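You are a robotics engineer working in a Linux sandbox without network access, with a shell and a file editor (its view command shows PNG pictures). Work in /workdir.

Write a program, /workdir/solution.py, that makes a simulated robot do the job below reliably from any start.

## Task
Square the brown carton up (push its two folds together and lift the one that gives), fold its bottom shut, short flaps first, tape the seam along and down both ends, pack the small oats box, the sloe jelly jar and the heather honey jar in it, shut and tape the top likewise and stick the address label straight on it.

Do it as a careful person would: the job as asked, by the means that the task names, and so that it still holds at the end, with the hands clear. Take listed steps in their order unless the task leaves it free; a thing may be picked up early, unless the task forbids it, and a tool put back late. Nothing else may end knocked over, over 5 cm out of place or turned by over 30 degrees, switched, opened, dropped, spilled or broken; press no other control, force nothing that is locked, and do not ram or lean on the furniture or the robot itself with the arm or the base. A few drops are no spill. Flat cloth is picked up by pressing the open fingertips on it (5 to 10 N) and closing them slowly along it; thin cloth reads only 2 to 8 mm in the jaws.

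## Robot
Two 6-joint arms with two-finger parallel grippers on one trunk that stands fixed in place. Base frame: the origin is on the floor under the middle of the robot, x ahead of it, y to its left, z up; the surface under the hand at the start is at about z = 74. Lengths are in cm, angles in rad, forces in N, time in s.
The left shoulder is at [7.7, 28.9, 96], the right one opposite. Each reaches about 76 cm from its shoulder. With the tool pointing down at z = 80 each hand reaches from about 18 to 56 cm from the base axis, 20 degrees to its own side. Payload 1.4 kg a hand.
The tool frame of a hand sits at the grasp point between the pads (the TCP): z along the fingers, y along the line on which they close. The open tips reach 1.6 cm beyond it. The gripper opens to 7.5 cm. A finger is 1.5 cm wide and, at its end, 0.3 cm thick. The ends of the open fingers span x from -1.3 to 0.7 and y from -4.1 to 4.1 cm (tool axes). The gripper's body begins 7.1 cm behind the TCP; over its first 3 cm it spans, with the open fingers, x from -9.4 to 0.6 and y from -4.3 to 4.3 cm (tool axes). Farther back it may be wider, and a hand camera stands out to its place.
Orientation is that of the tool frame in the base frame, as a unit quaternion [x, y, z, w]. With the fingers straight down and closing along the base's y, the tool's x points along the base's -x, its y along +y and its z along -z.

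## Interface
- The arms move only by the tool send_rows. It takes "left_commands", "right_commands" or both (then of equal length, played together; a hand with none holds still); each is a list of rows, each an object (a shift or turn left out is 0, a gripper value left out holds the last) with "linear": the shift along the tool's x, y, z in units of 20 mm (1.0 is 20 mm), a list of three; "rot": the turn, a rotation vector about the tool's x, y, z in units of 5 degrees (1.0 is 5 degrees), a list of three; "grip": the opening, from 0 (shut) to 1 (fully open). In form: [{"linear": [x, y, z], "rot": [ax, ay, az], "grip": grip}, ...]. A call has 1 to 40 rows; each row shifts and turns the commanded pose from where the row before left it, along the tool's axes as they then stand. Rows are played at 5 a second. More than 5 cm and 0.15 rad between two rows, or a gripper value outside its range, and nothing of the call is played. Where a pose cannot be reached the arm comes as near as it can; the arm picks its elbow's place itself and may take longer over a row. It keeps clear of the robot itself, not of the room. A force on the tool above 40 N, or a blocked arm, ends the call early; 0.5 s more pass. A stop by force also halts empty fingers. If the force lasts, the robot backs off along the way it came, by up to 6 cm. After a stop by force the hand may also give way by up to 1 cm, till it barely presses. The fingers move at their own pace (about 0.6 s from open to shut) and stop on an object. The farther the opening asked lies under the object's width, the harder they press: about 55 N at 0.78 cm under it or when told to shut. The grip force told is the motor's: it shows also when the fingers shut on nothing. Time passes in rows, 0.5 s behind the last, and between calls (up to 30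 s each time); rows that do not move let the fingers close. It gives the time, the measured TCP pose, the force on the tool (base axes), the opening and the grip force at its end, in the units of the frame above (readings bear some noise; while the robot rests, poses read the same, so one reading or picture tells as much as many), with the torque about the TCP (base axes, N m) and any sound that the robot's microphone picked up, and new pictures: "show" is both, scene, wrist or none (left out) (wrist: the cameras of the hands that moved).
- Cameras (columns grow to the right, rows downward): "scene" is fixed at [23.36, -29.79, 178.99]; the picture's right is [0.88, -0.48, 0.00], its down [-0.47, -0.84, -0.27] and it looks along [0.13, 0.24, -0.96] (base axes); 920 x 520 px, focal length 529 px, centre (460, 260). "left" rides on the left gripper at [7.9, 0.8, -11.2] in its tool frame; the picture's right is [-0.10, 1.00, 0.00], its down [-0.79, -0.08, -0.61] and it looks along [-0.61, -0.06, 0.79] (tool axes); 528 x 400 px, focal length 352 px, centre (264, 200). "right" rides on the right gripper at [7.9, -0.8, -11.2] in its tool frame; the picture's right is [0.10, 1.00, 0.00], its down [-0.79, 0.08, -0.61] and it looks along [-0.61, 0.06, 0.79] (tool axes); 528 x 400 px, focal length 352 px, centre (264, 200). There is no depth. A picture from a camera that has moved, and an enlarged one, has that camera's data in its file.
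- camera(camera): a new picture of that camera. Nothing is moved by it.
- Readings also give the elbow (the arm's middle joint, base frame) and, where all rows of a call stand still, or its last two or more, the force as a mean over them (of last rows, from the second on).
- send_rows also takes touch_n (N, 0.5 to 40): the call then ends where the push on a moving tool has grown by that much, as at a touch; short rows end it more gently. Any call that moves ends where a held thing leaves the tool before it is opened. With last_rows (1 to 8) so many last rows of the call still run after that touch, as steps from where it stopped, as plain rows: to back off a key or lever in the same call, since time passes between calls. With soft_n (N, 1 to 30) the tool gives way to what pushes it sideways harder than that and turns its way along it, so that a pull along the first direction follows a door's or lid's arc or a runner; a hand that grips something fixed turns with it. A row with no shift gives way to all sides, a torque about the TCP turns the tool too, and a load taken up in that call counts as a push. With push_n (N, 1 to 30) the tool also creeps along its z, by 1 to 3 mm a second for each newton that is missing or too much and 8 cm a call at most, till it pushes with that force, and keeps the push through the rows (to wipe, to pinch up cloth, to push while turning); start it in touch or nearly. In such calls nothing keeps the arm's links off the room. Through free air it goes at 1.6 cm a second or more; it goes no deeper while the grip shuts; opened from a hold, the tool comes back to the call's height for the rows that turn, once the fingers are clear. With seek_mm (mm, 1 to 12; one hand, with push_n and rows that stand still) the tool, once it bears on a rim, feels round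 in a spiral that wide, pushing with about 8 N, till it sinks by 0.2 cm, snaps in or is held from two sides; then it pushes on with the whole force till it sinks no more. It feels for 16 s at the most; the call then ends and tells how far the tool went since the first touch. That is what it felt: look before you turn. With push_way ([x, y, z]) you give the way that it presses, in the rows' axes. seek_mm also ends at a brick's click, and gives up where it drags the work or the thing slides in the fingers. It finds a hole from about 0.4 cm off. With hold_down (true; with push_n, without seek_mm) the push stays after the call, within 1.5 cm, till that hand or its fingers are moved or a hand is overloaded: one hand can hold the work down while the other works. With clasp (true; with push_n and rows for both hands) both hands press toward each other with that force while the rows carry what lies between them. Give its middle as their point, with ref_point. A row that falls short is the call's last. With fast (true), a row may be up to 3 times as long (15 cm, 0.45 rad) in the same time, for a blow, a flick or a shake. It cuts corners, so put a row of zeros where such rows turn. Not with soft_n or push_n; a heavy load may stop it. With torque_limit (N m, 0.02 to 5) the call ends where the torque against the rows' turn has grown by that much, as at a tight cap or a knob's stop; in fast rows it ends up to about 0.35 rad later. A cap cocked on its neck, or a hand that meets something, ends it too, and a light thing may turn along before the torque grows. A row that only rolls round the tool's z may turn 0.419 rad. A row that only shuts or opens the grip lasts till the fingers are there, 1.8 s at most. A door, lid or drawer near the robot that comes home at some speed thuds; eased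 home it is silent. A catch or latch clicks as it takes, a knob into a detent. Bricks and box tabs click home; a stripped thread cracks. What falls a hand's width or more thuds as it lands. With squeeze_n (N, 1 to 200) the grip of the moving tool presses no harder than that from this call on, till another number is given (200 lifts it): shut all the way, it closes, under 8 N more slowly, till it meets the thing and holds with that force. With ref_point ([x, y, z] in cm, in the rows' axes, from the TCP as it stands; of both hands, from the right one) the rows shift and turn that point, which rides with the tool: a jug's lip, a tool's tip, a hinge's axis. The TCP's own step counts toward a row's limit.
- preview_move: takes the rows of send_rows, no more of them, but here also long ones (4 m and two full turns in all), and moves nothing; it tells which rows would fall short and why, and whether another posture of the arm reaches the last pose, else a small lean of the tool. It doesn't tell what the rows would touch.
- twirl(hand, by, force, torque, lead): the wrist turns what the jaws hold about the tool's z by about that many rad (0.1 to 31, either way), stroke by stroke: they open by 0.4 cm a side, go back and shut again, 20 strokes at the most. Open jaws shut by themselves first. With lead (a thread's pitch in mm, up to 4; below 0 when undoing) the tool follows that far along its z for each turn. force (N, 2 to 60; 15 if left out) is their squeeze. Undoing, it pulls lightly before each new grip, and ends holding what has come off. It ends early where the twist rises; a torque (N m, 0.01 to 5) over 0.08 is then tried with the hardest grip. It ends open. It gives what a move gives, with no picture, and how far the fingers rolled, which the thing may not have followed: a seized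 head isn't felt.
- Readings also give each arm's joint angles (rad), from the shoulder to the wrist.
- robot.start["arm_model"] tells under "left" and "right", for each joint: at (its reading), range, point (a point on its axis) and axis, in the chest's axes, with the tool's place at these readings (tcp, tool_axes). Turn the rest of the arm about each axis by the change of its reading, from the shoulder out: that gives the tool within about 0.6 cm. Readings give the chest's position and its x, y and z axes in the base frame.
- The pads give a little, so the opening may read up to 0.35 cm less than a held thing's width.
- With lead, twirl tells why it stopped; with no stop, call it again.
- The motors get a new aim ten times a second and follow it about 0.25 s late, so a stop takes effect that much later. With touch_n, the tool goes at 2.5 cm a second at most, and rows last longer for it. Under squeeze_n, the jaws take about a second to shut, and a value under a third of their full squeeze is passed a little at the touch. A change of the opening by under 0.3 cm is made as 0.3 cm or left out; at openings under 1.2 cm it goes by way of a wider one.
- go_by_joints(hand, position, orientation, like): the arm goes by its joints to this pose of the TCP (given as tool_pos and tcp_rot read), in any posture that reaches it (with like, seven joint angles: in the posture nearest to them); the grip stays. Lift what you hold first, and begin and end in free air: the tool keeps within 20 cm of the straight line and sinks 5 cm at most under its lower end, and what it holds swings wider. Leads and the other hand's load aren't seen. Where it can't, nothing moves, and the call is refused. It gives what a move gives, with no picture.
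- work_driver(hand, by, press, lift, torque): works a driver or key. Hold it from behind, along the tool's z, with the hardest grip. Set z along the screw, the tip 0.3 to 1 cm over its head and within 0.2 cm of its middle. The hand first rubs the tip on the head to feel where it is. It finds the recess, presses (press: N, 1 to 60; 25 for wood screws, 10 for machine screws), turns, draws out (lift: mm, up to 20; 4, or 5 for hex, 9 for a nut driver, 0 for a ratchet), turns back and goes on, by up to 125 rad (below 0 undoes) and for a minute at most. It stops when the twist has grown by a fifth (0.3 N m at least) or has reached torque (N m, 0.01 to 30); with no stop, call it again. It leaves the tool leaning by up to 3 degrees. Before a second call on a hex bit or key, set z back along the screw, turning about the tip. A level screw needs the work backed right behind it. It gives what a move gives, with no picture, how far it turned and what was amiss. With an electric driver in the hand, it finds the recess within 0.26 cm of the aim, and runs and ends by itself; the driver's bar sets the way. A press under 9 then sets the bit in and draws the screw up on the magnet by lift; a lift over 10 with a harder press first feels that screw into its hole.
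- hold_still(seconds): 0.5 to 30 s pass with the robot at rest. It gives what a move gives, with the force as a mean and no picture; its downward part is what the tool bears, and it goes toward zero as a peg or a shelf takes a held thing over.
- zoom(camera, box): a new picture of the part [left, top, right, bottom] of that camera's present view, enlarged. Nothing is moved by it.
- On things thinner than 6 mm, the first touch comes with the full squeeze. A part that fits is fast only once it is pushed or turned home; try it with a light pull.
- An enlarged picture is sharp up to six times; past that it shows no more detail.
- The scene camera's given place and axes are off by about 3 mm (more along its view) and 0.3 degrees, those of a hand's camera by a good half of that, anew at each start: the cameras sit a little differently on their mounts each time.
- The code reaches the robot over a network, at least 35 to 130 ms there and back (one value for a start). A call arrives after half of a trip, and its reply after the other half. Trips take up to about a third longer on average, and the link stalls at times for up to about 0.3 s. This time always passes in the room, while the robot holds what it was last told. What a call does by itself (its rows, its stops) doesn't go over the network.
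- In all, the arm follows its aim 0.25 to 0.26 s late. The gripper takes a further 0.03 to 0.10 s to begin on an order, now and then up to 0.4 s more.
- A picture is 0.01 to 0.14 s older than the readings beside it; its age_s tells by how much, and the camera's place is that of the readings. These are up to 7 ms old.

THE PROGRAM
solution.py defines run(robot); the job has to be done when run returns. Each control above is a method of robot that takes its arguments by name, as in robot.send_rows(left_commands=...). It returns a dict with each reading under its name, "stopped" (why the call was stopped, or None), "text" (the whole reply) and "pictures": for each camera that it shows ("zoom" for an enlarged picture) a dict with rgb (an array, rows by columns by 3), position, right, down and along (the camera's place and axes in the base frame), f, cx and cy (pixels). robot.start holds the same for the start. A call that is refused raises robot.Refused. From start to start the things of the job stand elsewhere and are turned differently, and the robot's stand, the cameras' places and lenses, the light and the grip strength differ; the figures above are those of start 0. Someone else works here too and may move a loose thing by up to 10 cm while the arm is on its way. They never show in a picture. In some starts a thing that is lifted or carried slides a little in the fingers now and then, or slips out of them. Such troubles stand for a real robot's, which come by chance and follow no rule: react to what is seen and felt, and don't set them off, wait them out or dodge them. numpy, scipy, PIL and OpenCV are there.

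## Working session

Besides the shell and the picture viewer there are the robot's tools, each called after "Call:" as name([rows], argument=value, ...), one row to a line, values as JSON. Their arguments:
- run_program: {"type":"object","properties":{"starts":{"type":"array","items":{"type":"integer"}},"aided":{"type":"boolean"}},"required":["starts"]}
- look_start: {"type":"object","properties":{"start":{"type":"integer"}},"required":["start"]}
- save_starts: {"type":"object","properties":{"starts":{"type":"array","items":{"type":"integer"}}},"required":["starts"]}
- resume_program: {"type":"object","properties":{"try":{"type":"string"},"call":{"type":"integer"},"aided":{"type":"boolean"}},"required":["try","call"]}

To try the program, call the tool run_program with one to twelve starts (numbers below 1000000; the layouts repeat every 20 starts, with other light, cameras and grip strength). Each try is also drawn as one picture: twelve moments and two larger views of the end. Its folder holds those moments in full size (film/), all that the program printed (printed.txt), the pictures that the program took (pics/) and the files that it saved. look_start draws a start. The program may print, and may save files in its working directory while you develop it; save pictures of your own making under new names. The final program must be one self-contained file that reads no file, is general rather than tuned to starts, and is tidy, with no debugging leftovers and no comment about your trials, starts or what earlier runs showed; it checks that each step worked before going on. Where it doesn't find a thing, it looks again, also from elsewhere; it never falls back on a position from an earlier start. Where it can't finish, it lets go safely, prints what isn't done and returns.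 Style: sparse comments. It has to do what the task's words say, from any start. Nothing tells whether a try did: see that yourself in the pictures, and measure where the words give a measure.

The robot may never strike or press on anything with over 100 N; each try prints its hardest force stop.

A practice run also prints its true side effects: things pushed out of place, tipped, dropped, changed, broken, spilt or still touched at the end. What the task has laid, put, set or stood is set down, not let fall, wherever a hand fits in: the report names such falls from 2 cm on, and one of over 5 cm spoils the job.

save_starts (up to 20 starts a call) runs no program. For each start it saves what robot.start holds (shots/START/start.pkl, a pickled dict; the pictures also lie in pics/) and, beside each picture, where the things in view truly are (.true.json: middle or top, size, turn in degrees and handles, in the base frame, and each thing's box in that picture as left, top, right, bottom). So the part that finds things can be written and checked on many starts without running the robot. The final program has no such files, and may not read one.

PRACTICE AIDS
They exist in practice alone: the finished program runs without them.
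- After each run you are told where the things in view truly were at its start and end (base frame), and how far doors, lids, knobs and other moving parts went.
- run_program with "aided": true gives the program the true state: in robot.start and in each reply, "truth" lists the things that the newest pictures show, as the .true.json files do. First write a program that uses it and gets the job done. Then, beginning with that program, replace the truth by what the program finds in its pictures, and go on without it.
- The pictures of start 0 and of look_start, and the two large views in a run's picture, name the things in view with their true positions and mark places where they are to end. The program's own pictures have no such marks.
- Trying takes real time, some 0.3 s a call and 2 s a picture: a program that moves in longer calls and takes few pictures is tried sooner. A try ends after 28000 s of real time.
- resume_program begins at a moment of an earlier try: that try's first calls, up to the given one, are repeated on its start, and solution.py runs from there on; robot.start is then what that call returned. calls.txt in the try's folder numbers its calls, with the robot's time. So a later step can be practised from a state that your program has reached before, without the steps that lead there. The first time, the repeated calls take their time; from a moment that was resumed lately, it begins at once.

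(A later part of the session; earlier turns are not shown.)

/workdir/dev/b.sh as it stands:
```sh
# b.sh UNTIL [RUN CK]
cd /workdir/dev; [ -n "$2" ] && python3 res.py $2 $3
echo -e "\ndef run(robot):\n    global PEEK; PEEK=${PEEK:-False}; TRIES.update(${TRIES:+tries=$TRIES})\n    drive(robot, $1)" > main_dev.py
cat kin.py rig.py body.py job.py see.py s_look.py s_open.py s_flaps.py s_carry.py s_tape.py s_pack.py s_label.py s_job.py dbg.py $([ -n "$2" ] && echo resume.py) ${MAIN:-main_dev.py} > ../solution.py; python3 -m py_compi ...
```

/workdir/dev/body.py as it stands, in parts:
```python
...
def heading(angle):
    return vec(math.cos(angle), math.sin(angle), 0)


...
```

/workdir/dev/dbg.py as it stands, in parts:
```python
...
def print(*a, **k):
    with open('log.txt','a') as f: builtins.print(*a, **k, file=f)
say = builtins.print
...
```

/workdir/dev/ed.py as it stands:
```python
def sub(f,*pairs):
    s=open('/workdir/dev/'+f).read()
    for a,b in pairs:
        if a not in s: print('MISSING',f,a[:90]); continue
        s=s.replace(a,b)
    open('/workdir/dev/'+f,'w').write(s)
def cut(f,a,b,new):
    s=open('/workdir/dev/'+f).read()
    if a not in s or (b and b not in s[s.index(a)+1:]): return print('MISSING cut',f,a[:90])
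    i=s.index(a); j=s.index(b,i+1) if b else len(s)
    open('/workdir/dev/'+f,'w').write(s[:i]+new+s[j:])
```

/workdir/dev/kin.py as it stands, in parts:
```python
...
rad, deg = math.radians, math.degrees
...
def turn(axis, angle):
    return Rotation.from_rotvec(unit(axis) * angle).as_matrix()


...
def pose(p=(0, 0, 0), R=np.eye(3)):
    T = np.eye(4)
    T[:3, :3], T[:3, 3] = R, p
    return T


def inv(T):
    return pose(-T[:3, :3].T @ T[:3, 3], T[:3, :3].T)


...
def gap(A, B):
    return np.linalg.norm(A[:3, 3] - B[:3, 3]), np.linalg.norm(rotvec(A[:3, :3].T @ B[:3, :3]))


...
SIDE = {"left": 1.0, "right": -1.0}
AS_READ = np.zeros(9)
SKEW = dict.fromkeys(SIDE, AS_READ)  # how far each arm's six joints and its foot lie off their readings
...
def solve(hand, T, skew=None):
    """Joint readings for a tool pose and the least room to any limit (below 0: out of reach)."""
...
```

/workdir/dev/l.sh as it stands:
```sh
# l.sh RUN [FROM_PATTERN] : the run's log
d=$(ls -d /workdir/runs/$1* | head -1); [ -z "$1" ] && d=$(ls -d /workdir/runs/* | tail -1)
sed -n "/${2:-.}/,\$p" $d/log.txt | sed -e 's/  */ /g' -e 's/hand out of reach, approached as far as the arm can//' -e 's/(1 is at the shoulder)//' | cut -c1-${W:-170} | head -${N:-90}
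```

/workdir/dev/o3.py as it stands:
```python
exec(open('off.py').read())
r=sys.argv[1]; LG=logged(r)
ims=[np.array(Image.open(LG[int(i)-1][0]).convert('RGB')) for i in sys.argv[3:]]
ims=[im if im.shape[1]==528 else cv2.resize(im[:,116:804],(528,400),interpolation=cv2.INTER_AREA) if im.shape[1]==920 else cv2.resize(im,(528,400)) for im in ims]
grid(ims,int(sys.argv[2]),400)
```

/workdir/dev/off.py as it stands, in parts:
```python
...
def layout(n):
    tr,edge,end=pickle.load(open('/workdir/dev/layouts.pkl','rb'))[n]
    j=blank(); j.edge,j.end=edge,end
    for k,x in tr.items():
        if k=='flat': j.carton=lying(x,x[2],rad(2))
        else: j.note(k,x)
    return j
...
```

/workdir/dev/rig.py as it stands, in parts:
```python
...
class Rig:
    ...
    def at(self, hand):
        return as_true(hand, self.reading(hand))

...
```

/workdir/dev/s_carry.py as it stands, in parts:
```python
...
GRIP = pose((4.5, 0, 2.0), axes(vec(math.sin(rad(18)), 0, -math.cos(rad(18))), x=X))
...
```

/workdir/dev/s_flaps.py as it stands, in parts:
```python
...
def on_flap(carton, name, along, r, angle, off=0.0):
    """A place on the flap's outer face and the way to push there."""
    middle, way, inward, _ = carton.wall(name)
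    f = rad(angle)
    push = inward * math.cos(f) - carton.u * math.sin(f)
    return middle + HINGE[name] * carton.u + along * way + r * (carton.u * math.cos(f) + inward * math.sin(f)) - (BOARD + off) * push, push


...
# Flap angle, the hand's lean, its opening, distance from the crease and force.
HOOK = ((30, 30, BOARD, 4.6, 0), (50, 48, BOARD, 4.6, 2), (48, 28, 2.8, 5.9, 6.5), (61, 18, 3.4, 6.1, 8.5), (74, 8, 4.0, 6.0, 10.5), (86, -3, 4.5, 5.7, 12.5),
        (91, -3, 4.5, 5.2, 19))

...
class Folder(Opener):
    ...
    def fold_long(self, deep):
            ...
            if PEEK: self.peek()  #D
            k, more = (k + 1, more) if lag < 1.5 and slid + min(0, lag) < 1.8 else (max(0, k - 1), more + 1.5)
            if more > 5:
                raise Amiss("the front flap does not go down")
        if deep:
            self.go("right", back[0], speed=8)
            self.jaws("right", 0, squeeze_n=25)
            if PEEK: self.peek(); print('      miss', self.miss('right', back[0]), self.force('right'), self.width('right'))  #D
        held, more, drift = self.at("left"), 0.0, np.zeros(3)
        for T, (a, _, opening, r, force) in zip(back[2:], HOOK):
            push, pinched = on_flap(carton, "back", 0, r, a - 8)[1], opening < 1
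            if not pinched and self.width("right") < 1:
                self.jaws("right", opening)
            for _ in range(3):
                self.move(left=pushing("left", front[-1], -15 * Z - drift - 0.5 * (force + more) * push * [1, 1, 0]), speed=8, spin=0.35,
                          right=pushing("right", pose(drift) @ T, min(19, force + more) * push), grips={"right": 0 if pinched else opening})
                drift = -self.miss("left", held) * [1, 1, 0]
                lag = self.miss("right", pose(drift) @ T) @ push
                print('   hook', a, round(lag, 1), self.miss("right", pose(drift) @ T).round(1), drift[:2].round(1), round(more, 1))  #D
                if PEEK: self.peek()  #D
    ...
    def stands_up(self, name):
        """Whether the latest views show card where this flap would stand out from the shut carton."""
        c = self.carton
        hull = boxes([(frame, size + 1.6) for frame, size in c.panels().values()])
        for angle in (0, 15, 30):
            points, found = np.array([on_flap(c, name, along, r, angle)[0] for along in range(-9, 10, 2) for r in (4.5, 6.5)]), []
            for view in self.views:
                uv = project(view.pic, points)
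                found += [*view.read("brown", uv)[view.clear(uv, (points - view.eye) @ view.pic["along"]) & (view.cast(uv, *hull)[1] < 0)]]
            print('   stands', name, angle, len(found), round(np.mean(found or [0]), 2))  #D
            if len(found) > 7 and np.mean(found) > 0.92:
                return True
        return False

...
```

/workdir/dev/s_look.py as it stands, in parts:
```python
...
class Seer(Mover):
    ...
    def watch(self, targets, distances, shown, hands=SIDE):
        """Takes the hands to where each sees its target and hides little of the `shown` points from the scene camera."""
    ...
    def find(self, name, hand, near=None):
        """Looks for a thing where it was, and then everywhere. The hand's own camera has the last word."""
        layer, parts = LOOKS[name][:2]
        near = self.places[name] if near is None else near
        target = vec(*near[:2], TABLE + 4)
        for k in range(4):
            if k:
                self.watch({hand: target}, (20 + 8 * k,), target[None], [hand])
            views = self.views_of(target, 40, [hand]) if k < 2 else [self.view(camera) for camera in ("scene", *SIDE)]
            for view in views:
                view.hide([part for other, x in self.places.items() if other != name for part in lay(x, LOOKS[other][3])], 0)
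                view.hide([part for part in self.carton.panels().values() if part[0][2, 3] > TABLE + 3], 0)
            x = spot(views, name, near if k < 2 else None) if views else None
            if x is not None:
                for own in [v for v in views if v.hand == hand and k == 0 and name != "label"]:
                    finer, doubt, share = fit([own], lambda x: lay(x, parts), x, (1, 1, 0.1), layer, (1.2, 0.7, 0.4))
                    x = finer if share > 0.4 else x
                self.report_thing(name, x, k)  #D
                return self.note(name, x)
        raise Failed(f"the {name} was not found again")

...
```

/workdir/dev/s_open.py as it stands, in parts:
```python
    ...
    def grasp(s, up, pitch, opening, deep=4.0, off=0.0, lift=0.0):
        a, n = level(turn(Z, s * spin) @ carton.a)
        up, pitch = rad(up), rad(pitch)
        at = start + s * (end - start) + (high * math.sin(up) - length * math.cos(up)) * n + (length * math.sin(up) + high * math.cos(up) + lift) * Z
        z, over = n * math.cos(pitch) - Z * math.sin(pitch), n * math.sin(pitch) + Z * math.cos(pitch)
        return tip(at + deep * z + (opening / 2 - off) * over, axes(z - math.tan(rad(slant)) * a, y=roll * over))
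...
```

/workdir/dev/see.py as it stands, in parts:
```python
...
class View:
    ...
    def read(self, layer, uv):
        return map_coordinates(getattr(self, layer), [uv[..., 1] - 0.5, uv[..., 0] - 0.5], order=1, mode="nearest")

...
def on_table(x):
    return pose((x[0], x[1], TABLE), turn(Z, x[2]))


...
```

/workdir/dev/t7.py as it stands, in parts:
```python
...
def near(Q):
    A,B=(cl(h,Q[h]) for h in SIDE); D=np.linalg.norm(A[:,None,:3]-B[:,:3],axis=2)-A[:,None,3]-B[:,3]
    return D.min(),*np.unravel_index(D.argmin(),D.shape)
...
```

```bash
cd /workdir/dev; N=75 W=130 ./l.sh 146
```

```text
-- ck 6 call 160 real 0
== shut_long () t214
 back 2.0
 front 2.0
 plough 22 -0.3 0.5 [0.4 0. ] 0.0
 peek#3 o[ 38.8 -13.2 86.7] yaw-79 u[0.01 0. ] th89.5 21 3 90 90 l[-4.5 -7.5 9.9] r[3.2 7.1 9.8]
 plough 42 -1.3 0.9 [0.7 0.1] 0.0
 peek#6 o[ 39.1 -12.9 86.8] yaw-79 u[0.03 0.01] th88.1 42 5 90 90 l[-4.6 -4.9 8.4] r[3.3 7. 9.7]
 plough 58 -0.8 -0.1 [0.7 0.1] 0.0
 peek#9 o[ 39.3 -12.8 86.6] yaw-79 u[ 0. -0.] th87.5 53 4 90 90 l[-4.1 -3.1 8.6] r[3.4 7.1 9.8]
 plough 74 -1.5 0.1 [0.7 0.1] 0.0
 peek#12 o[ 39.2 -12.8 86.6] yaw-79 u[-0. -0.] th87.5 83 4 90 90 l[-4.3 -1.8 6. ] r[3.4 7.2 9.7]
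 plough 90 -0.5 0.3 [0.6 0.1] 0.0
 peek#15 o[ 39.1 -12.8 86.6] yaw-79 u[-0. 0.] th87.4 90 3 90 90 l[-4.4 -1.8 5.3] r[3.4 7.2 9.8]
 plough 91 -0.5 -0.7 [0.4 0. ] 0.0
 peek#18 o[ 38.8 -12.9 86.6] yaw-79 u[-0. -0.] th87.5 90 2 90 90 l[-4.3 -2.1 5.4] r[3.4 7.3 9.8]
 hook 30 0.8 [-0.9 0. -0.1] [-0.5 -0.1] 0.0
 peek#21 o[ 38.4 -12.9 86.6] yaw-79 u[-0. 0.] th87.6 90 29 90 90 l[-4.3 -2.2 5.4] r[3.5 5.4 9.2]
 hook 50 0.6 [-0.8 0. -0. ] [-0.7 -0.1] 0.0
 peek#24 o[ 38.1 -13. 86.5] yaw-79 u[-0. -0.] th87.4 90 48 90 90 l[-4.4 -2.1 5.4] r[3.4 4.2 8.2]
 hook 48 -0.0 [-0.5 0.2 0.6] [-1.4 -0.3] 0.0
 peek#27 o[ 37.1 -13.3 86.5] yaw-80 u[-0.01 -0. ] th87.4 90 46 90 90 l[-4.4 -1.8 5.4] r[3.6 2.4 8.1]
 hook 61 -1.6 [0.9 0.6 1.2] [-1.5 -0.3] 0.0
 peek#30 o[ 37. -13.3 86.5] yaw-80 u[-0.01 -0. ] th87.4 90 74 90 90 l[-4.4 -1.8 5.4] r[ 3.7 -0.4 6.8]
 hook 74 -2.6 [2.4 1.1 1.7] [-1.1 -0.2] 0.0
 peek#33 o[ 37.3 -13.3 86.5] yaw-80 u[-0.01 -0. ] th87.5 90 40 90 90 l[-4.4 -1.8 5.4] r[ 4. -2.9 5.3]
 hook 86 -1.2 [1.9 1. 0.8] [-0.7 -0.1] 0.0
 peek#36 o[ 37.7 -13.2 86.6] yaw-80 u[-0.01 -0. ] th87.5 90 36 90 90 l[-4.4 -1.8 5.5] r[ 4. -2.7 5.2]
 hook 91 -0.7 [2.1 1.1 0.4] [-0.3 -0.1] 0.0
 peek#39 o[ 38.2 -13.1 86.5] yaw-80 u[ 0. -0.] th87.6 90 35 90 90 l[-4.4 -2. 5.4] r[ 4. -2.6 5.1]
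 AMISS the back flap does not go down
== shut_long () t262
 look#42 slr [0.66 0.64 0.49 0.7 0.68 0.55 0.69 0.66 0.54] d0.10 o[ 38.9 -13. 86.6] yaw-81 th87 err[-0.4 -0. ] 0 th-1 flaps 53 34 
 back 2.0
 front 2.0
 plough 22 -3.1 -0.7 [-0.5 -0.1] 0.0
 peek#45 o[ 39.2 -13. 86.6] yaw-81 u[-0. -0.] th87.5 53 23 90 90 l[-6.4 -5. 9.2] r[5.4 5.4 9.5]
 plough 42 -3.4 -0.6 [-0.8 -0.2] 0.0
 peek#48 o[ 39. -13. 86.6] yaw-81 u[ 0. -0.] th87.5 59 23 90 90 l[-6.5 -2.7 8.5] r[5.4 5.3 9.6]
 plough 58 -2.8 -0.8 [-0.8 -0.2] 0.0
 peek#51 o[ 39. -13. 86.6] yaw-81 u[-0. -0.] th87.5 69 23 90 90 l[-6.6 -1.7 7.6] r[5.4 5.3 9.5]
 plough 74 -2.5 -0.6 [-0.8 -0.2] 0.0
 peek#54 o[ 39. -13. 86.6] yaw-81 u[-0. -0.] th87.5 90 23 90 90 l[-6.8 -1. 5.5] r[5.4 5.4 9.5]
 plough 90 -0.6 -0.5 [-0.5 -0.1] 0.0
 peek#57 o[ 39. -13. 86.6] yaw-81 u[-0. -0.] th87.5 90 23 90 90 l[-6.6 -1.4 5.5] r[5.4 5.6 9.6]
 plough 91 -0.5 -1.7 [-0.5 -0.2] 0.0
 peek#60 o[ 39. -13. 86.6] yaw-81 u[-0. -0.] th87.5 90 23 90 90 l[-6.6 -1.7 5.5] r[5.5 5.7 9.6]
 hook 30 0.2 [-0.1 0.1 -0.2] [-0. 0.] 0.0
 peek#63 o[ 39. -13. 86.6] yaw-81 u[-0. -0.] th87.6 90 31 90 90 l[-6.6 -1.7 5.5] r[5.4 5.1 9.3]
 hook 50 0.1 [-0.1 0. -0.1] [ 0. -0.] 0.0
 peek#66 o[ 39. -13. 86.6] yaw-81 u[-0. -0.] th87.5 90 49 90 90 l[-6.6 -1.7 5.5] r[5.4 3.8 8.3]
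 hook 48 -3.1 [2.4 0.7 1.9] [-0.1 -0.1] 0.0
 peek#69 o[ 38.7 -13.1 86.6] yaw-82 u[-0. -0.] th87.5 90 73 90 90 l[-6.6 -1.6 5.5] r[ 5.7 -0.5 6.8]
 hook 61 -4.0 [3.7 1. 2.2] [-0.2 -0.1] 0.0
 peek#72 o[ 38.6 -13.1 86.6] yaw-82 u[-0. -0.] th87.6 90 40 90 90 l[-6.6 -1.5 5.5] r[ 5.8 -3.2 5.7]
 hook 74 -2.5 [2.9 0.9 1.4] [-0.2 -0.1] 0.0
 peek#75 o[ 38.6 -13.1 86.6] yaw-82 u[-0. -0.] th87.6 90 40 90 90 l[-6.6 -1.5 5.5] r[ 5.8 -3.3 5.4]
 hook 86 -0.9 [2.2 0.8 0.5] [-0.2 -0.1] 0.0
 peek#78 o[ 38.6 -13.1 86.6] yaw-82 u[ 0. -0.] th87.5 90 40 90 90 l[-6.6 -1.6 5.5] r[ 5.9 -2.9 5.5]
 hook 91 -0.4 [2.5 0.9 0.1] [-0.1 -0.1] 0.0
 peek#81 o[ 38.8 -13.1 86.6] yaw-82 u[-0. -0.] th87.6 90 40 96 92 l[-6.6 -1.7 5.5] r[ 5.9 -2.8 5.4]
 AMISS the back flap does not go down
FAILED the back flap does not go down
```

```bash
cd /workdir/dev; python3 o3.py 146 3 25 26 27 28 29 30 31 32 33
```

```text
(no output)
```

View /workdir/pics/z.jpg

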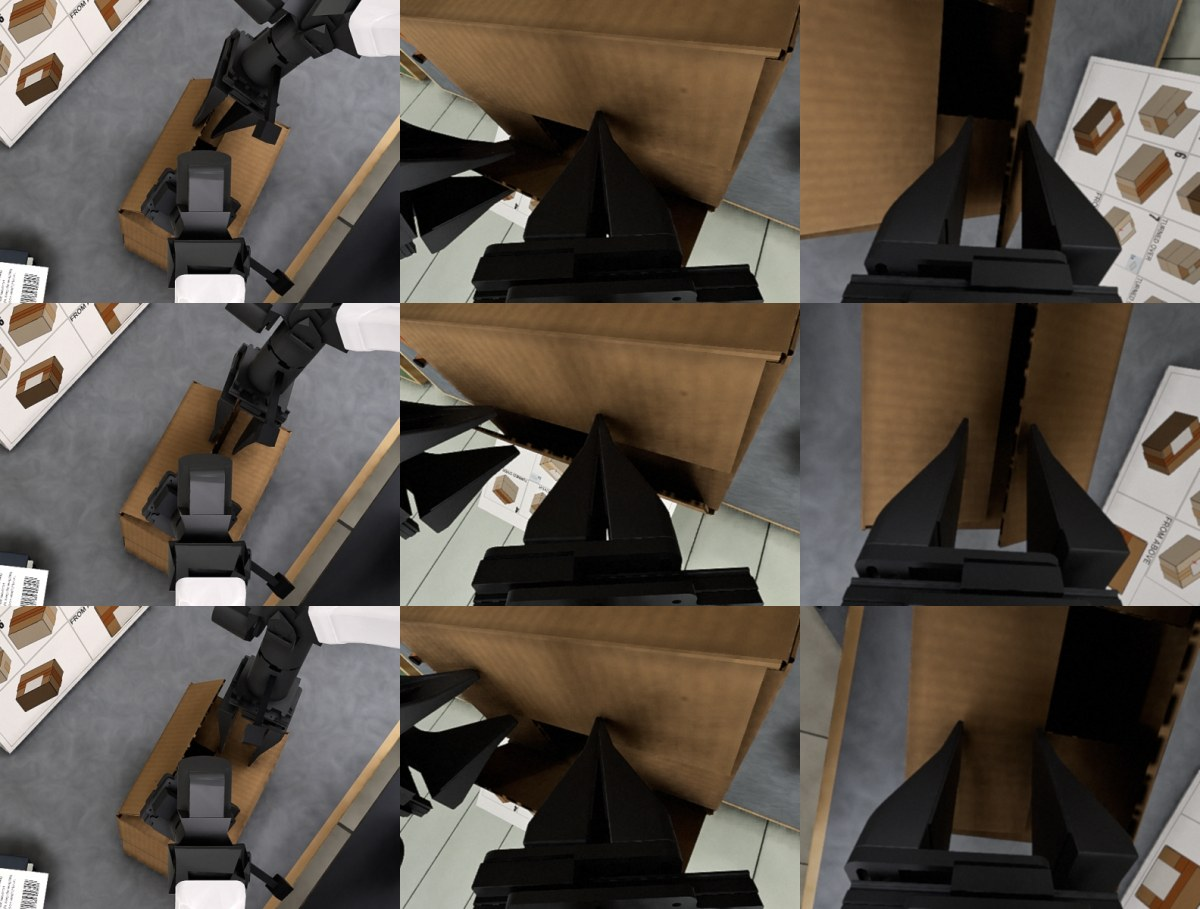

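```bash
cd /workdir/dev; cat > t19.py <<'E'
import re,glob,math,sys
R={48:5.9,61:6.1,74:6.0,86:5.7,91:5.2}
if len(sys.argv)>2: R=dict(zip(R,eval(sys.argv[2])))
for d in sorted(glob.glob('/workdir/runs/'+sys.argv[1])):
    try: L=open(d+'/log.txt').read().split('\n')
    except: continue
    s='';ck=0
    for l in L+['==']:
        if l.startswith('-- ck'): ck=l.split()[2]
        m=re.match(r'\s+hook (\d+) (\S+) \[(.*?)\] \[(.*?)\] (\S+)',l)
        if m and int(m[1]) in R:
            a=int(m[1]); x,y,z=map(float,m[3].split()); b=.97*x+.22*y; r=R[a]
            i,u=r*math.sin(math.radians(a))+b, r*math.cos(math.radians(a))-z
            s+=f' {a}:{math.degrees(math.atan2(i,u)):.0f}/{math.hypot(i,u):.1f}'; c=ck
        elif s and not l.startswith(('   peek','   !','   ~','   hook')):
            print(d[14:].replace('_start','/'),c,s,'FAIL' if 'AMISS' in l else ''); s=''
E
python3 t19.py '14[03]_start*'
```

```text
140/80 6  48:48/5.0 61:63/5.3 74:82/5.5 86:93/5.4 91:94/5.4 
140/80 16  48:54/5.7 61:67/6.1 74:85/6.8 86:91/7.3 91:92/7.2 
140/81 6  48:53/5.8 61:64/6.1 74:81/6.3 86:90/6.2 91:91/5.9 
140/81 16  48:53/5.6 61:60/5.7 74:80/6.0 86:91/5.8 91:91/5.7 
140/81 16  48:45/5.6 61:47/5.5 61:47/5.6 61:48/5.6 74:54/4.7 74:54/4.7 74:55/4.7 86:63/2.4 91:63/1.5 FAIL
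140/81 16  48:71/7.1 61:84/9.3 74:87/8.7 86:89/8.0 91:90/7.8 FAIL
140/81 16  48:70/7.1 61:84/9.0 74:87/8.5 86:92/7.9 91:94/7.6 FAIL
140/81 16  48:67/6.8 61:80/8.0 74:86/8.2 86:89/7.7 91:90/7.5 FAIL
140/81 16  48:80/8.1 61:84/8.8 74:87/8.3 86:89/7.6 91:91/7.4 
140/81 16  48:68/6.7 61:80/8.0 74:87/8.1 86:89/7.6 91:91/7.6 FAIL
140/81 16  48:80/8.4 61:84/9.2 74:87/8.6 86:89/7.8 91:91/7.8 FAIL
140/84 6  48:57/5.7 61:66/6.0 74:85/6.4 86:94/6.3 91:94/6.2 
140/84 16  48:57/5.8 61:68/6.0 74:84/6.7 86:94/7.0 91:95/6.9 
140/86 6  48:54/5.6 61:63/6.0 74:82/6.2 86:92/6.0 91:93/6.0 
140/86 16  48:55/5.8 61:68/6.0 74:86/6.2 86:94/6.0 91:96/5.8 
140/89 6  48:52/5.4 61:65/5.6 74:85/5.9 86:97/6.1 91:98/5.8 
140/89 16  48:56/5.8 61:69/6.0 74:87/6.4 86:96/6.8 91:97/6.6 
140/90 6  48:53/5.6 61:60/5.7 74:68/5.7 74:68/5.7 74:69/5.7 86:90/5.7 91:91/5.6 
140/90 16  48:55/5.8 61:65/6.1 74:83/6.6 86:91/7.0 91:92/6.8 
140/91 6  48:54/5.4 61:68/5.7 74:86/6.0 86:95/5.9 91:97/5.8 
140/91 16  48:56/5.1 61:71/5.3 74:88/5.5 86:98/5.2 91:100/5.0 
140/94 6  48:58/5.9 61:67/6.3 74:71/6.3 86:92/6.6 91:93/6.5 
140/94 16  48:57/6.0 61:71/6.4 74:88/6.9 86:94/6.7 91:95/6.5 
140/96 6  48:53/5.1 61:63/5.5 74:73/5.6 86:92/5.8 91:94/5.7 
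143/101 6  48:56/6.1 61:69/6.4 74:84/6.6 86:93/6.6 91:93/6.4 
143/102 6  48:52/5.2 61:62/5.5 74:83/5.7 86:93/5.6 91:94/5.4 
143/102 16  48:55/5.7 61:74/6.8 74:87/7.8 86:91/7.3 91:92/7.1 
143/103 6  48:57/5.4 61:62/5.5 74:79/5.9 86:94/5.9 91:95/5.8 
143/103 16  48:55/5.8 61:69/6.2 74:84/6.4 86:95/6.3 91:96/6.3 
143/105 6  48:49/5.4 61:61/5.7 74:82/5.9 86:94/5.8 91:96/5.7 
143/105 16  48:54/5.7 61:64/5.9 74:82/6.2 86:94/6.2 91:95/6.1 
143/107 6  48:57/5.6 61:63/5.8 74:79/6.3 86:90/6.1 91:90/6.0 
143/107 16  48:56/6.0 61:66/6.1 74:84/6.4 86:92/6.6 91:92/6.5 
143/108 6  48:61/6.3 61:67/6.5 74:70/6.0 86:85/3.6 91:124/3.3 FAIL
143/108 6  48:56/5.9 61:70/6.6 74:85/7.0 86:91/6.9 91:92/6.7 
143/108 16  48:57/5.9 61:68/6.1 74:84/6.6 86:93/6.8 91:93/6.6 
143/112 6  48:62/5.9 61:66/6.1 74:70/5.6 86:90/3.4 91:103/3.1 
143/112 6  48:59/5.7 61:65/5.9 74:75/5.5 86:90/5.2 91:92/5.1 
143/116 6  48:57/5.4 61:65/5.5 74:72/5.6 86:95/5.9 91:95/5.8 
143/116 16  48:51/6.2 61:64/6.5 74:67/6.0 74:67/6.1 74:67/6.1 86:85/3.5 91:88/3.2 FAIL
143/116 16  48:68/7.2 61:72/7.2 74:78/6.3 86:92/5.0 91:105/4.7 
143/116 16  48:35/6.3 48:36/6.3 FAIL
143/117 6  48:54/5.6 61:63/5.7 74:82/5.8 86:90/5.6 91:93/5.3 
143/117 16  48:54/5.7 61:68/5.9 74:85/6.1 86:93/5.8 91:95/5.6 
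143/119 6  48:50/5.3 61:64/5.7 74:83/6.0 86:93/5.9 91:95/5.7 
143/119 16  48:57/6.0 61:64/6.1 74:83/6.4 86:94/6.3 91:94/6.3 
```

```bash
cd /workdir/dev; cat > p1.py <<'E'
from ed import *
sub('s_flaps.py',
('''(48, 28, 2.8, 5.9, 6.5), (61, 18, 3.4, 6.1, 8.5), (74, 8, 4.0, 6.0, 10.5), (86, -3, 4.5, 5.7, 12.5),
        (91, -3, 4.5, 5.2, 19))''','''(48, 28, 2.8, 5.7, 6.5), (61, 18, 3.4, 5.7, 8.5), (74, 8, 4.0, 5.6, 10.5), (86, -3, 4.5, 5.4, 12.5),
        (91, -3, 4.5, 5.1, 19))'''),
('''        held, more, drift = self.at("left"), 0.0, np.zeros(3)
        for T, (a, _, opening, r, force) in zip(back[2:], HOOK):
            push, pinched = on_flap(carton, "back", 0, r, a - 8)[1], opening < 1
''','''        held, more, lag, drift = self.at("left"), 0.0, 0.0, np.zeros(3)
        for T, (a, _, opening, r, force) in zip(back[2:], HOOK):
            push, pinched = on_flap(carton, "back", 0, r, min(87, a - 8 - deg(min(0, lag) / r)))[1], opening < 1
            force *= np.clip((a - deg(carton.flaps["back"])) / (0.4 * a + 7), 0, 1)
'''),
('for angle in (0, 15, 30):','for angle in (0, 15, 30, 42):'))
sub('s_look.py',('''                self.watch({hand: target}, (20 + 8 * k,), target[None], [hand])
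''','''                middle = target + 8 * heading(near[2]) * (name == "gun")
                self.watch({hand: middle}, (20 + 8 * k,), middle[None], [hand])
'''))
E
python3 p1.py; PEEK=True TRIES=2 ./b.sh 7 145_start120 6
```

```text
145_start120 call 160
built
```

Call:
resume_program(try="145_start120", call=160, aided=true)

```text
start 120: the program ran to its end; ended at 343 s after 123 calls; force stops 0; side effects: none; picture: runs/147_start120/film.png
truly, at the start (base frame, cm): brown carton middle [39.6, -16.6, 74.2], turned -102.0 degrees; small oats box middle [27.4, 16.5, 75.8], turned 49.0 degrees; brown carton inside top [35.2, -15.6, 81.8], turned -102.0 degrees; sloe jelly jar middle [29.7, 4.3, 77.1], turned 36.0 degrees; heather honey jar middle [37.1, 23.5, 77.1], turned -93.0 degrees; address label middle [51.0, 15.4, 81.5], turned -59.0 degrees; brown carton left bottom flap middle [32.0, -11.3, 74.8], turned to 0.0 degrees (shut 90.0, open 0.0); brown carton front bottom flap middle [30.9, -14.6, 74.2], turned to 0.0 degrees (shut 90.0, open 0.0); brown carton left wall middle [40.3, -13.1, 74.8], turned to 2.0 degrees (shut 90.0, open 0.0); brown carton back bottom flap middle [27.7, -29.3, 75.1], turned to 0.0 degrees (shut 90.0, open 0.0); brown carton left top flap middle [48.6, -15.0, 74.8], turned to 0.0 degrees (shut 90.0, open 0.0); brown carton back wall middle [36.3, -31.2, 75.1], turned to 178.0 degrees (shut 90.0, open 0.0); brown carton front top flap middle [48.2, -18.5, 74.2], turned to 0.0 degrees (shut 90.0, open 0.0); brown carton back top flap middle [45.0, -33.1, 75.1], turned to 0.0 degrees (shut 90.0, open 0.0); label feeder middle [53.2, 16.7, 77.7], turned -59.0 degrees
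truly, at the end (base frame, cm): brown carton middle [31.2, -14.1, 86.6], turned -80.0 degrees; small oats box middle [27.4, 16.5, 75.8], turned 49.0 degrees; brown carton inside top [38.7, -12.7, 91.1], turned -80.0 degrees; sloe jelly jar middle [28.9, 29.8, 77.1], turned 81.0 degrees; heather honey jar middle [37.1, 23.5, 77.1], turned -93.0 degrees; address label middle [51.0, 15.4, 81.5], turned -59.0 degrees; brown carton right bottom flap middle [40.2, -20.2, 91.3], turned to 90.3 degrees (shut 90.0, open 0.0); brown carton front bottom flap middle [34.9, -13.4, 91.7], turned to 90.3 degrees (shut 90.0, open 0.0); brown carton right wall middle [40.8, -23.9, 86.6], turned to 88.1 degrees (shut 90.0, open 0.0); brown carton back bottom flap middle [42.6, -12.5, 91.7], turned to 90.3 degrees (shut 90.0, open 0.0); brown carton left bottom flap middle [37.4, -5.7, 91.3], turned to 90.5 degrees (shut 90.0, open 0.0); brown carton left wall middle [36.8, -1.9, 86.6], turned to 88.1 degrees (shut 90.0, open 0.0); brown carton back wall middle [46.4, -11.8, 86.6], turned to 91.9 degrees (shut 90.0, open 0.0); brown carton right top flap middle [40.8, -23.9, 78.2], turned to 0.0 degrees (shut 90.0, open 0.0); brown carton front top flap middle [31.3, -14.0, 77.8], turned to 2.1 degrees (shut 90.0, open 0.0); brown carton left top flap middle [36.8, -1.9, 78.2], turned to -0.3 degrees (shut 90.0, open 0.0)
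truly, parts that move: brown carton left bottom flap turns from 90 (shut) to 0 (open) degrees: 0 at the start, 0 to 90.5 on the way, 90.5 at the end; brown carton front bottom flap turns from 90 (shut) to 0 (open) degrees: 0 at the start, -1.5 to 90.3 on the way, 90.3 at the end; brown carton left wall turns from 90 (shut) to 0 (open) degrees: 2 at the start, 2 to 92.2 on the way, 88.1 at the end; brown carton back bottom flap turns from 90 (shut) to 0 (open) degrees: 0 at the start, 0 to 90.4 on the way, 90.3 at the end; brown carton left top flap turns from 90 (shut) to 0 (open) degrees: 0 at the start, -0.3 to 0 on the way, -0.3 at the end; brown carton back wall turns from 90 (shut) to 0 (open) degrees: 178 at the start, 87.8 to 178 on the way, 91.9 at the end; brown carton front top flap turns from 90 (shut) to 0 (open) degrees: 0 at the start, -1.4 to 12.2 on the way, 2.1 at the end; brown carton back top flap turns from 90 (shut) to 0 (open) degrees: 0 at the start, -0.8 to 7.6 on the way, 5.2 at the end
reached 7
```

```bash
cd /workdir/dev; N=45 W=130 ./l.sh 147 "hook 30"
```

```text
 hook 30 0.9 [-0.9 0.1 -0.3] [-0.4 -0.1] 0.0
 peek#21 o[ 38.7 -12.9 86.6] yaw-80 u[-0. 0.] th88.2 90 29 90 90 l[-4.6 -2.6 5.5] r[3.5 5.3 9.4]
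 hook 50 0.7 [-0.8 0.1 -0.2] [-0.4 -0.1] 0.0
 peek#24 o[ 38.6 -12.9 86.6] yaw-80 u[-0. 0.] th88.3 90 48 90 90 l[-4.6 -2.6 5.5] r[3.5 4. 8.3]
 hook 48 0.0 [-0.5 0.2 0.5] [-1.1 -0.1] 0.0
 peek#27 o[ 37.7 -13.1 86.5] yaw-80 u[-0.01 -0. ] th88.1 90 48 90 90 l[-4.8 -2.3 5.4] r[3.5 2.1 8.1]
 hook 61 -1.7 [1. 0.6 1.2] [-1.1 -0.2] 0.0
 peek#30 o[ 37.6 -13.1 86.5] yaw-80 u[-0.01 -0. ] th88.1 90 75 90 90 l[-4.8 -2.3 5.4] r[ 3.7 -0.6 6.5]
 hook 74 -1.5 [0.9 0.6 1.4] [-1.1 -0.2] 0.0
 peek#33 o[ 37.8 -13.1 86.5] yaw-80 u[-0.01 -0. ] th88.1 90 86 90 90 l[-4.7 -2.4 5.5] r[ 3.8 -1.5 5.4]
 hook 86 -0.9 [0.5 0.5 0.8] [-0.8 -0.1] 0.0
 peek#36 o[ 38.1 -13. 86.5] yaw-80 u[-0. -0.] th88.2 90 90 90 90 l[-4.7 -2.4 5.5] r[ 3.8 -1.4 5.1]
 hook 91 -0.5 [0.6 0.6 0.5] [-0.6 -0.1] 0.0
 peek#39 o[ 38.3 -13. 86.6] yaw-80 u[-0. -0.] th88.1 90 90 90 90 l[-4.7 -2.5 5.5] r[ 3.9 -1.3 5. ]
 hold 1.4
 held shut [ 0.3 -0.63 -0.02]
 peek#42 o[ 38.5 -13. 86.6] yaw-80 u[-0. 0.] th88.1 90 90 90 90 l[-5.5 -0.9 5.5] r[ 3.9 -1.4 5. ]
 look#45 slr [0.63] d0.12 o[ 38.5 -13. 86.6] yaw-80 th88 err[-0. -0.] 2 th1 flaps 90 90 90 90 / 90 90 90 90
 stands front 0 2 0.09
 stands front 15 2 0.15
 stands front 30 0 0.0
 stands front 42 6 0.04
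 stands back 0 23 0.07
 stands back 15 10 0.1
 stands back 30 12 0.08
 stands back 42 12 0.16
 take gun 2.0
 found gun k0 0.59 true[ 37.8 -59.8 76.9] yaw-5.0 tilt0 err[-0.1 -0.3] -0
 [280.8] gripped | r [ 42.4 -60.8 75.9] e[ 0.1 -0.5 0.9] r1.2 F[-1 1 4] w2.18
 in hand gun [1.12 0.02 0.11] [ 0. -1.1 0.1] 0.51
 look#52 sl [0.64] d0.15 o[ 38.5 -13. 86.6] yaw-80 th88 err[-0.2 0.1] 0 th1 flaps 90 90 90 90 / 90 90 90 90
 roller [14.7 0.4 -0.4] true [14.9 0.2 -0.3] carton [0.1 0.2]
 ~ ['heard: rip, rip']
 roller [12. -0.2 4. ] true [12.7 -0.4 4. ] carton [0.1 0.2]
 roller [12.1 0.2 4.9] true [12.7 -0.3 5. ] carton [0.1 0.2]
 roller [11.5 0.3 6.4] true [12.1 -0.1 6.4] carton [0.1 0.2]
 roller [ 8.8 -0.8 7.1] true [ 8.9 -1. 7. ] carton [0.1 0.2]
 ~ ['heard: rip, rip']
 roller [ 3.4 -0.1 6.8] true [ 3.8 -0.4 7. ] carton [0.1 0.2]
 ~ ['heard: rip, rip, rip']
 roller [-7.6 -0. 7. ] true [-7.3 -0.2 7.1] carton [0.1 0.4]
 ~ ['heard: snap']
 roller [-8.1 0.4 19.7] true [-8.1 0.3 19.7] carton [0.1 0.5]
 in hand gun [ 0.02 -0. 0.19] [ 0. -0.3 -0. ] 0.57
 found gun k0 0.64 true[ 37.9 -62.4 76.9] yaw18.0 tilt0 err[ 0.2 -0.3] 1
```

```bash
cd /workdir/dev; cat job.py | sed -n 1,114p; cat > t20.py <<'E'
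exec(open('off.py').read())
SKEW.update(dict.fromkeys(SIDE,AS_READ))
for n in range(20):
    j=layout(n); x=j.places['gun']
    about = lambda k: pose(GRIP[:3, 3], turn(Z, rad(k)) @ GRIP[:3, :3])
    room,spin,hold=j.grasp('right','gun',x,[(abs(k) / 12, about(k)) for k in range(0, 29, 4)],[])
    k=deg(gap(hold,GRIP)[1])
    if k>1:
        T=on_table(x)@hold; c=T@inv(GRIP)
        say(n,x.round(1),deg(x[2]).__round__(),'k',round(k),round(room,1),[ (d,round(solve('right',c@pose(GRIP[:3,3],turn(Z,rad(-d)))@pose(-GRIP[:3,3])@GRIP)[1],2)) for d in (0,4,8,12)])
E
python3 t20.py; grep -h "red tape gun middle" ../runs/1[0-4]*_start{21,41,61,81}/printed.txt 2>/dev/null | head -2
```

```text
# ---------------------------------------------------------------- getting about

OTHER = {"left": "right", "right": "left"}


def joint_path(hand, way, step=3.0):
    qs = [np.clip(solve(hand, T)[0], LOW, HIGH) for T in way]
    path = [chain(hand, qs[0])[0]]
    for a, b in zip(qs, qs[1:]):
        n = max(1, math.ceil(np.abs(b - a) @ (30, 30, 22, 14, 10, 7) / step))
        path += [chain(hand, a + (b - a) * (i + 1) / n)[0] for i in range(n)]
    return path


def backed(T, by, up=0.0):
    return pose(T[:3, 3] - by * T[:3, 2] + up * Z, T[:3, :3])


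def pick(hand, variants, blocks, enough=2.0, **how):
    """Of (cost, poses, ...) variants, the one with the best of room and cost, after its room."""
    best = -99.0, -99.0, variants[0]
    for variant in sorted(variants, key=lambda v: v[0]):
        room = enough
        for T in variant[1]:
            if room - variant[0] <= best[0]:
                break
            room = min(room, margin(hand, T, blocks, **how))
        if room - variant[0] > best[0]:
            best = room - variant[0], room, variant
    return best[1:]


class Mover(Rig):
    """Finds ways for the hands round what stands on the table."""

    def __init__(self, robot):
        super().__init__(robot)
        self.things, self.carton, self.held = {}, None, dict.fromkeys(SIDE)
        self.load, self.weight = {h: () for h in SIDE}, {h: () for h in SIDE}

    def around(self, *skip):
        return [b for name, parts in self.things.items() if name not in skip for b in parts]

    def cloud(self, hand, T=None):
        return balls(hand, self.at(hand) if T is None else T, self.width(hand), self.load[hand])

    def bearing(self, hand, T, *loads):
        return pushing(hand, T, *self.weight[hand], *loads) if self.weight[hand] or loads else T

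    def route(self, hand, goal, opening, other):
        start, blocks = self.at(hand), self.around() + (self.carton.blocks() if self.carton else [])
        room = lambda T: margin(hand, T, blocks, opening, self.load[hand], other=other)
        ends = room(start), room(goal)

        def lack(way, worst):
            most = -9.0
            for T in joint_path(hand, [start] + way)[1:-1]:
                far = [gap(T, E)[0] + 6 * gap(T, E)[1] for E in (start, goal)]
                most = max(most, min(2.0, *(e - 0.3 + 0.25 * d for e, d in zip(ends, far))) - room(T))
                if most >= worst:
                    break
            return most

        def ways():
            yield [goal]
            off = lambda T, back, up: ease(hand, backed(T, back, up), spare=0.1)
            steps = (3, 3), (0, 6), (7, 0), (6, 8), (0, 14), (8, 18)
            for one, two in sorted(((p, q) for p in steps for q in steps), key=lambda pq: sum(pq[0] + pq[1])):
                yield [off(start, *one), off(goal, *two), goal]
            luck = np.random.default_rng(0)
            for _ in range(120):
                q = (solve(hand, start)[0] + solve(hand, goal)[0]) / 2 + luck.normal(0, 0.4, 6) - vec(0.1, 0.3, 0, 0, 0, 0)
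                one, two = (steps[i] for i in luck.integers(0, 4, 2))
                yield [off(start, *one), chain(hand, np.clip(q, LOW + 0.15, HIGH - 0.15))[0], off(goal, *two), goal]
        best = 99.0, None
        for way in ways():
            short = lack(way, best[0])
            if short < best[0]:
                best = short, way
            if short <= 0:
                break
        return best

    def travel(self, left=None, right=None, grips=None, speed=24.0, tries=2, **options):
        """Takes one hand or both through free air."""
        goals = {h: T for h, T in (("left", left), ("right", right)) if T is not None}
        grips = grips or {}
        for h in self.adrift & set(goals):
            self.anchor(h, self.bearing(h, ease(h, self.at(h))))
        wide = {h: max(self.width(h), grips.get(h) or 0) for h in goals}
        plans = []
        for order in [list(goals), list(goals)[::-1]][:len(goals)]:
            at, plan = {h: self.at(h) for h in SIDE}, {}
            for h in order:
                plan[h] = self.route(h, goals[h], wide[h], self.cloud(OTHER[h], at[OTHER[h]]))
                at[h] = goals[h]
            plans.append((max(short for short, _ in plan.values()), {h: way for h, (_, way) in plan.items()}))
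            if plans[-1][0] <= 0:
                break
        short, ways = min(plans, key=lambda p: p[0])
        if short > 0: print('   ! tight way', round(short,1), *[(h,min((why(h,T,self.around()+(self.carton.blocks() if self.carton else []),wide[h],self.load[h],other=self.cloud(OTHER[h])) for T in joint_path(h,[self.at(h)]+w)),key=lambda t:float(t.split(':')[1]))) for h,w in ways.items()])  #D
        paths = {h: self.by_joints(h, [self.at(h)] + way, speed) for h, way in ways.items()}
        together = len(paths) == 2 and all(
            between(*(self.cloud(h, p[min(i, len(p) - 1)]) for h, p in paths.items())) > 1.5 for i in range(max(map(len, paths.values()))))
        for part in [paths] if together else [{h: p} for h, p in paths.items()]:
            if not self.play({h: [self.bearing(h, T) for T in p] for h, p in part.items()}, grips, **options):
                if tries == 1:
                    raise Amiss("a way was out of reach")
                return self.travel(left, right, grips, speed, tries - 1, **options)

    def rise(self, by=6.0, hands=SIDE):
        self.move(**{h: self.bearing(h, ease(h, backed(self.at(h), 0, by))) for h in hands}, speed=10)
0 [ 37.8 -59.8  -0.1] -5 k 24 2.0 [(0, 0.11), (4, 0.03), (8, -0.04), (12, -0.12)]
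1 [ 34.9 -65.3  -0.2] -11 k 20 1.7 [(0, 0.06), (4, -0.02), (8, -0.1), (12, -0.18)]
3 [ 42.8 -58.1   0.4] 23 k 4 2.0 [(0, 0.13), (4, 0.05), (8, -0.03), (12, -0.11)]Traceback (most recent call last):
  File "/workdir/dev/t20.py", line 4, in <module>
    j=layout(n); x=j.places['gun']
                   ~~~~~~~~^^^^^^^
KeyError: 'gun'
```

```bash
cd /workdir/dev; ./b.sh 20
```

```text
built
```

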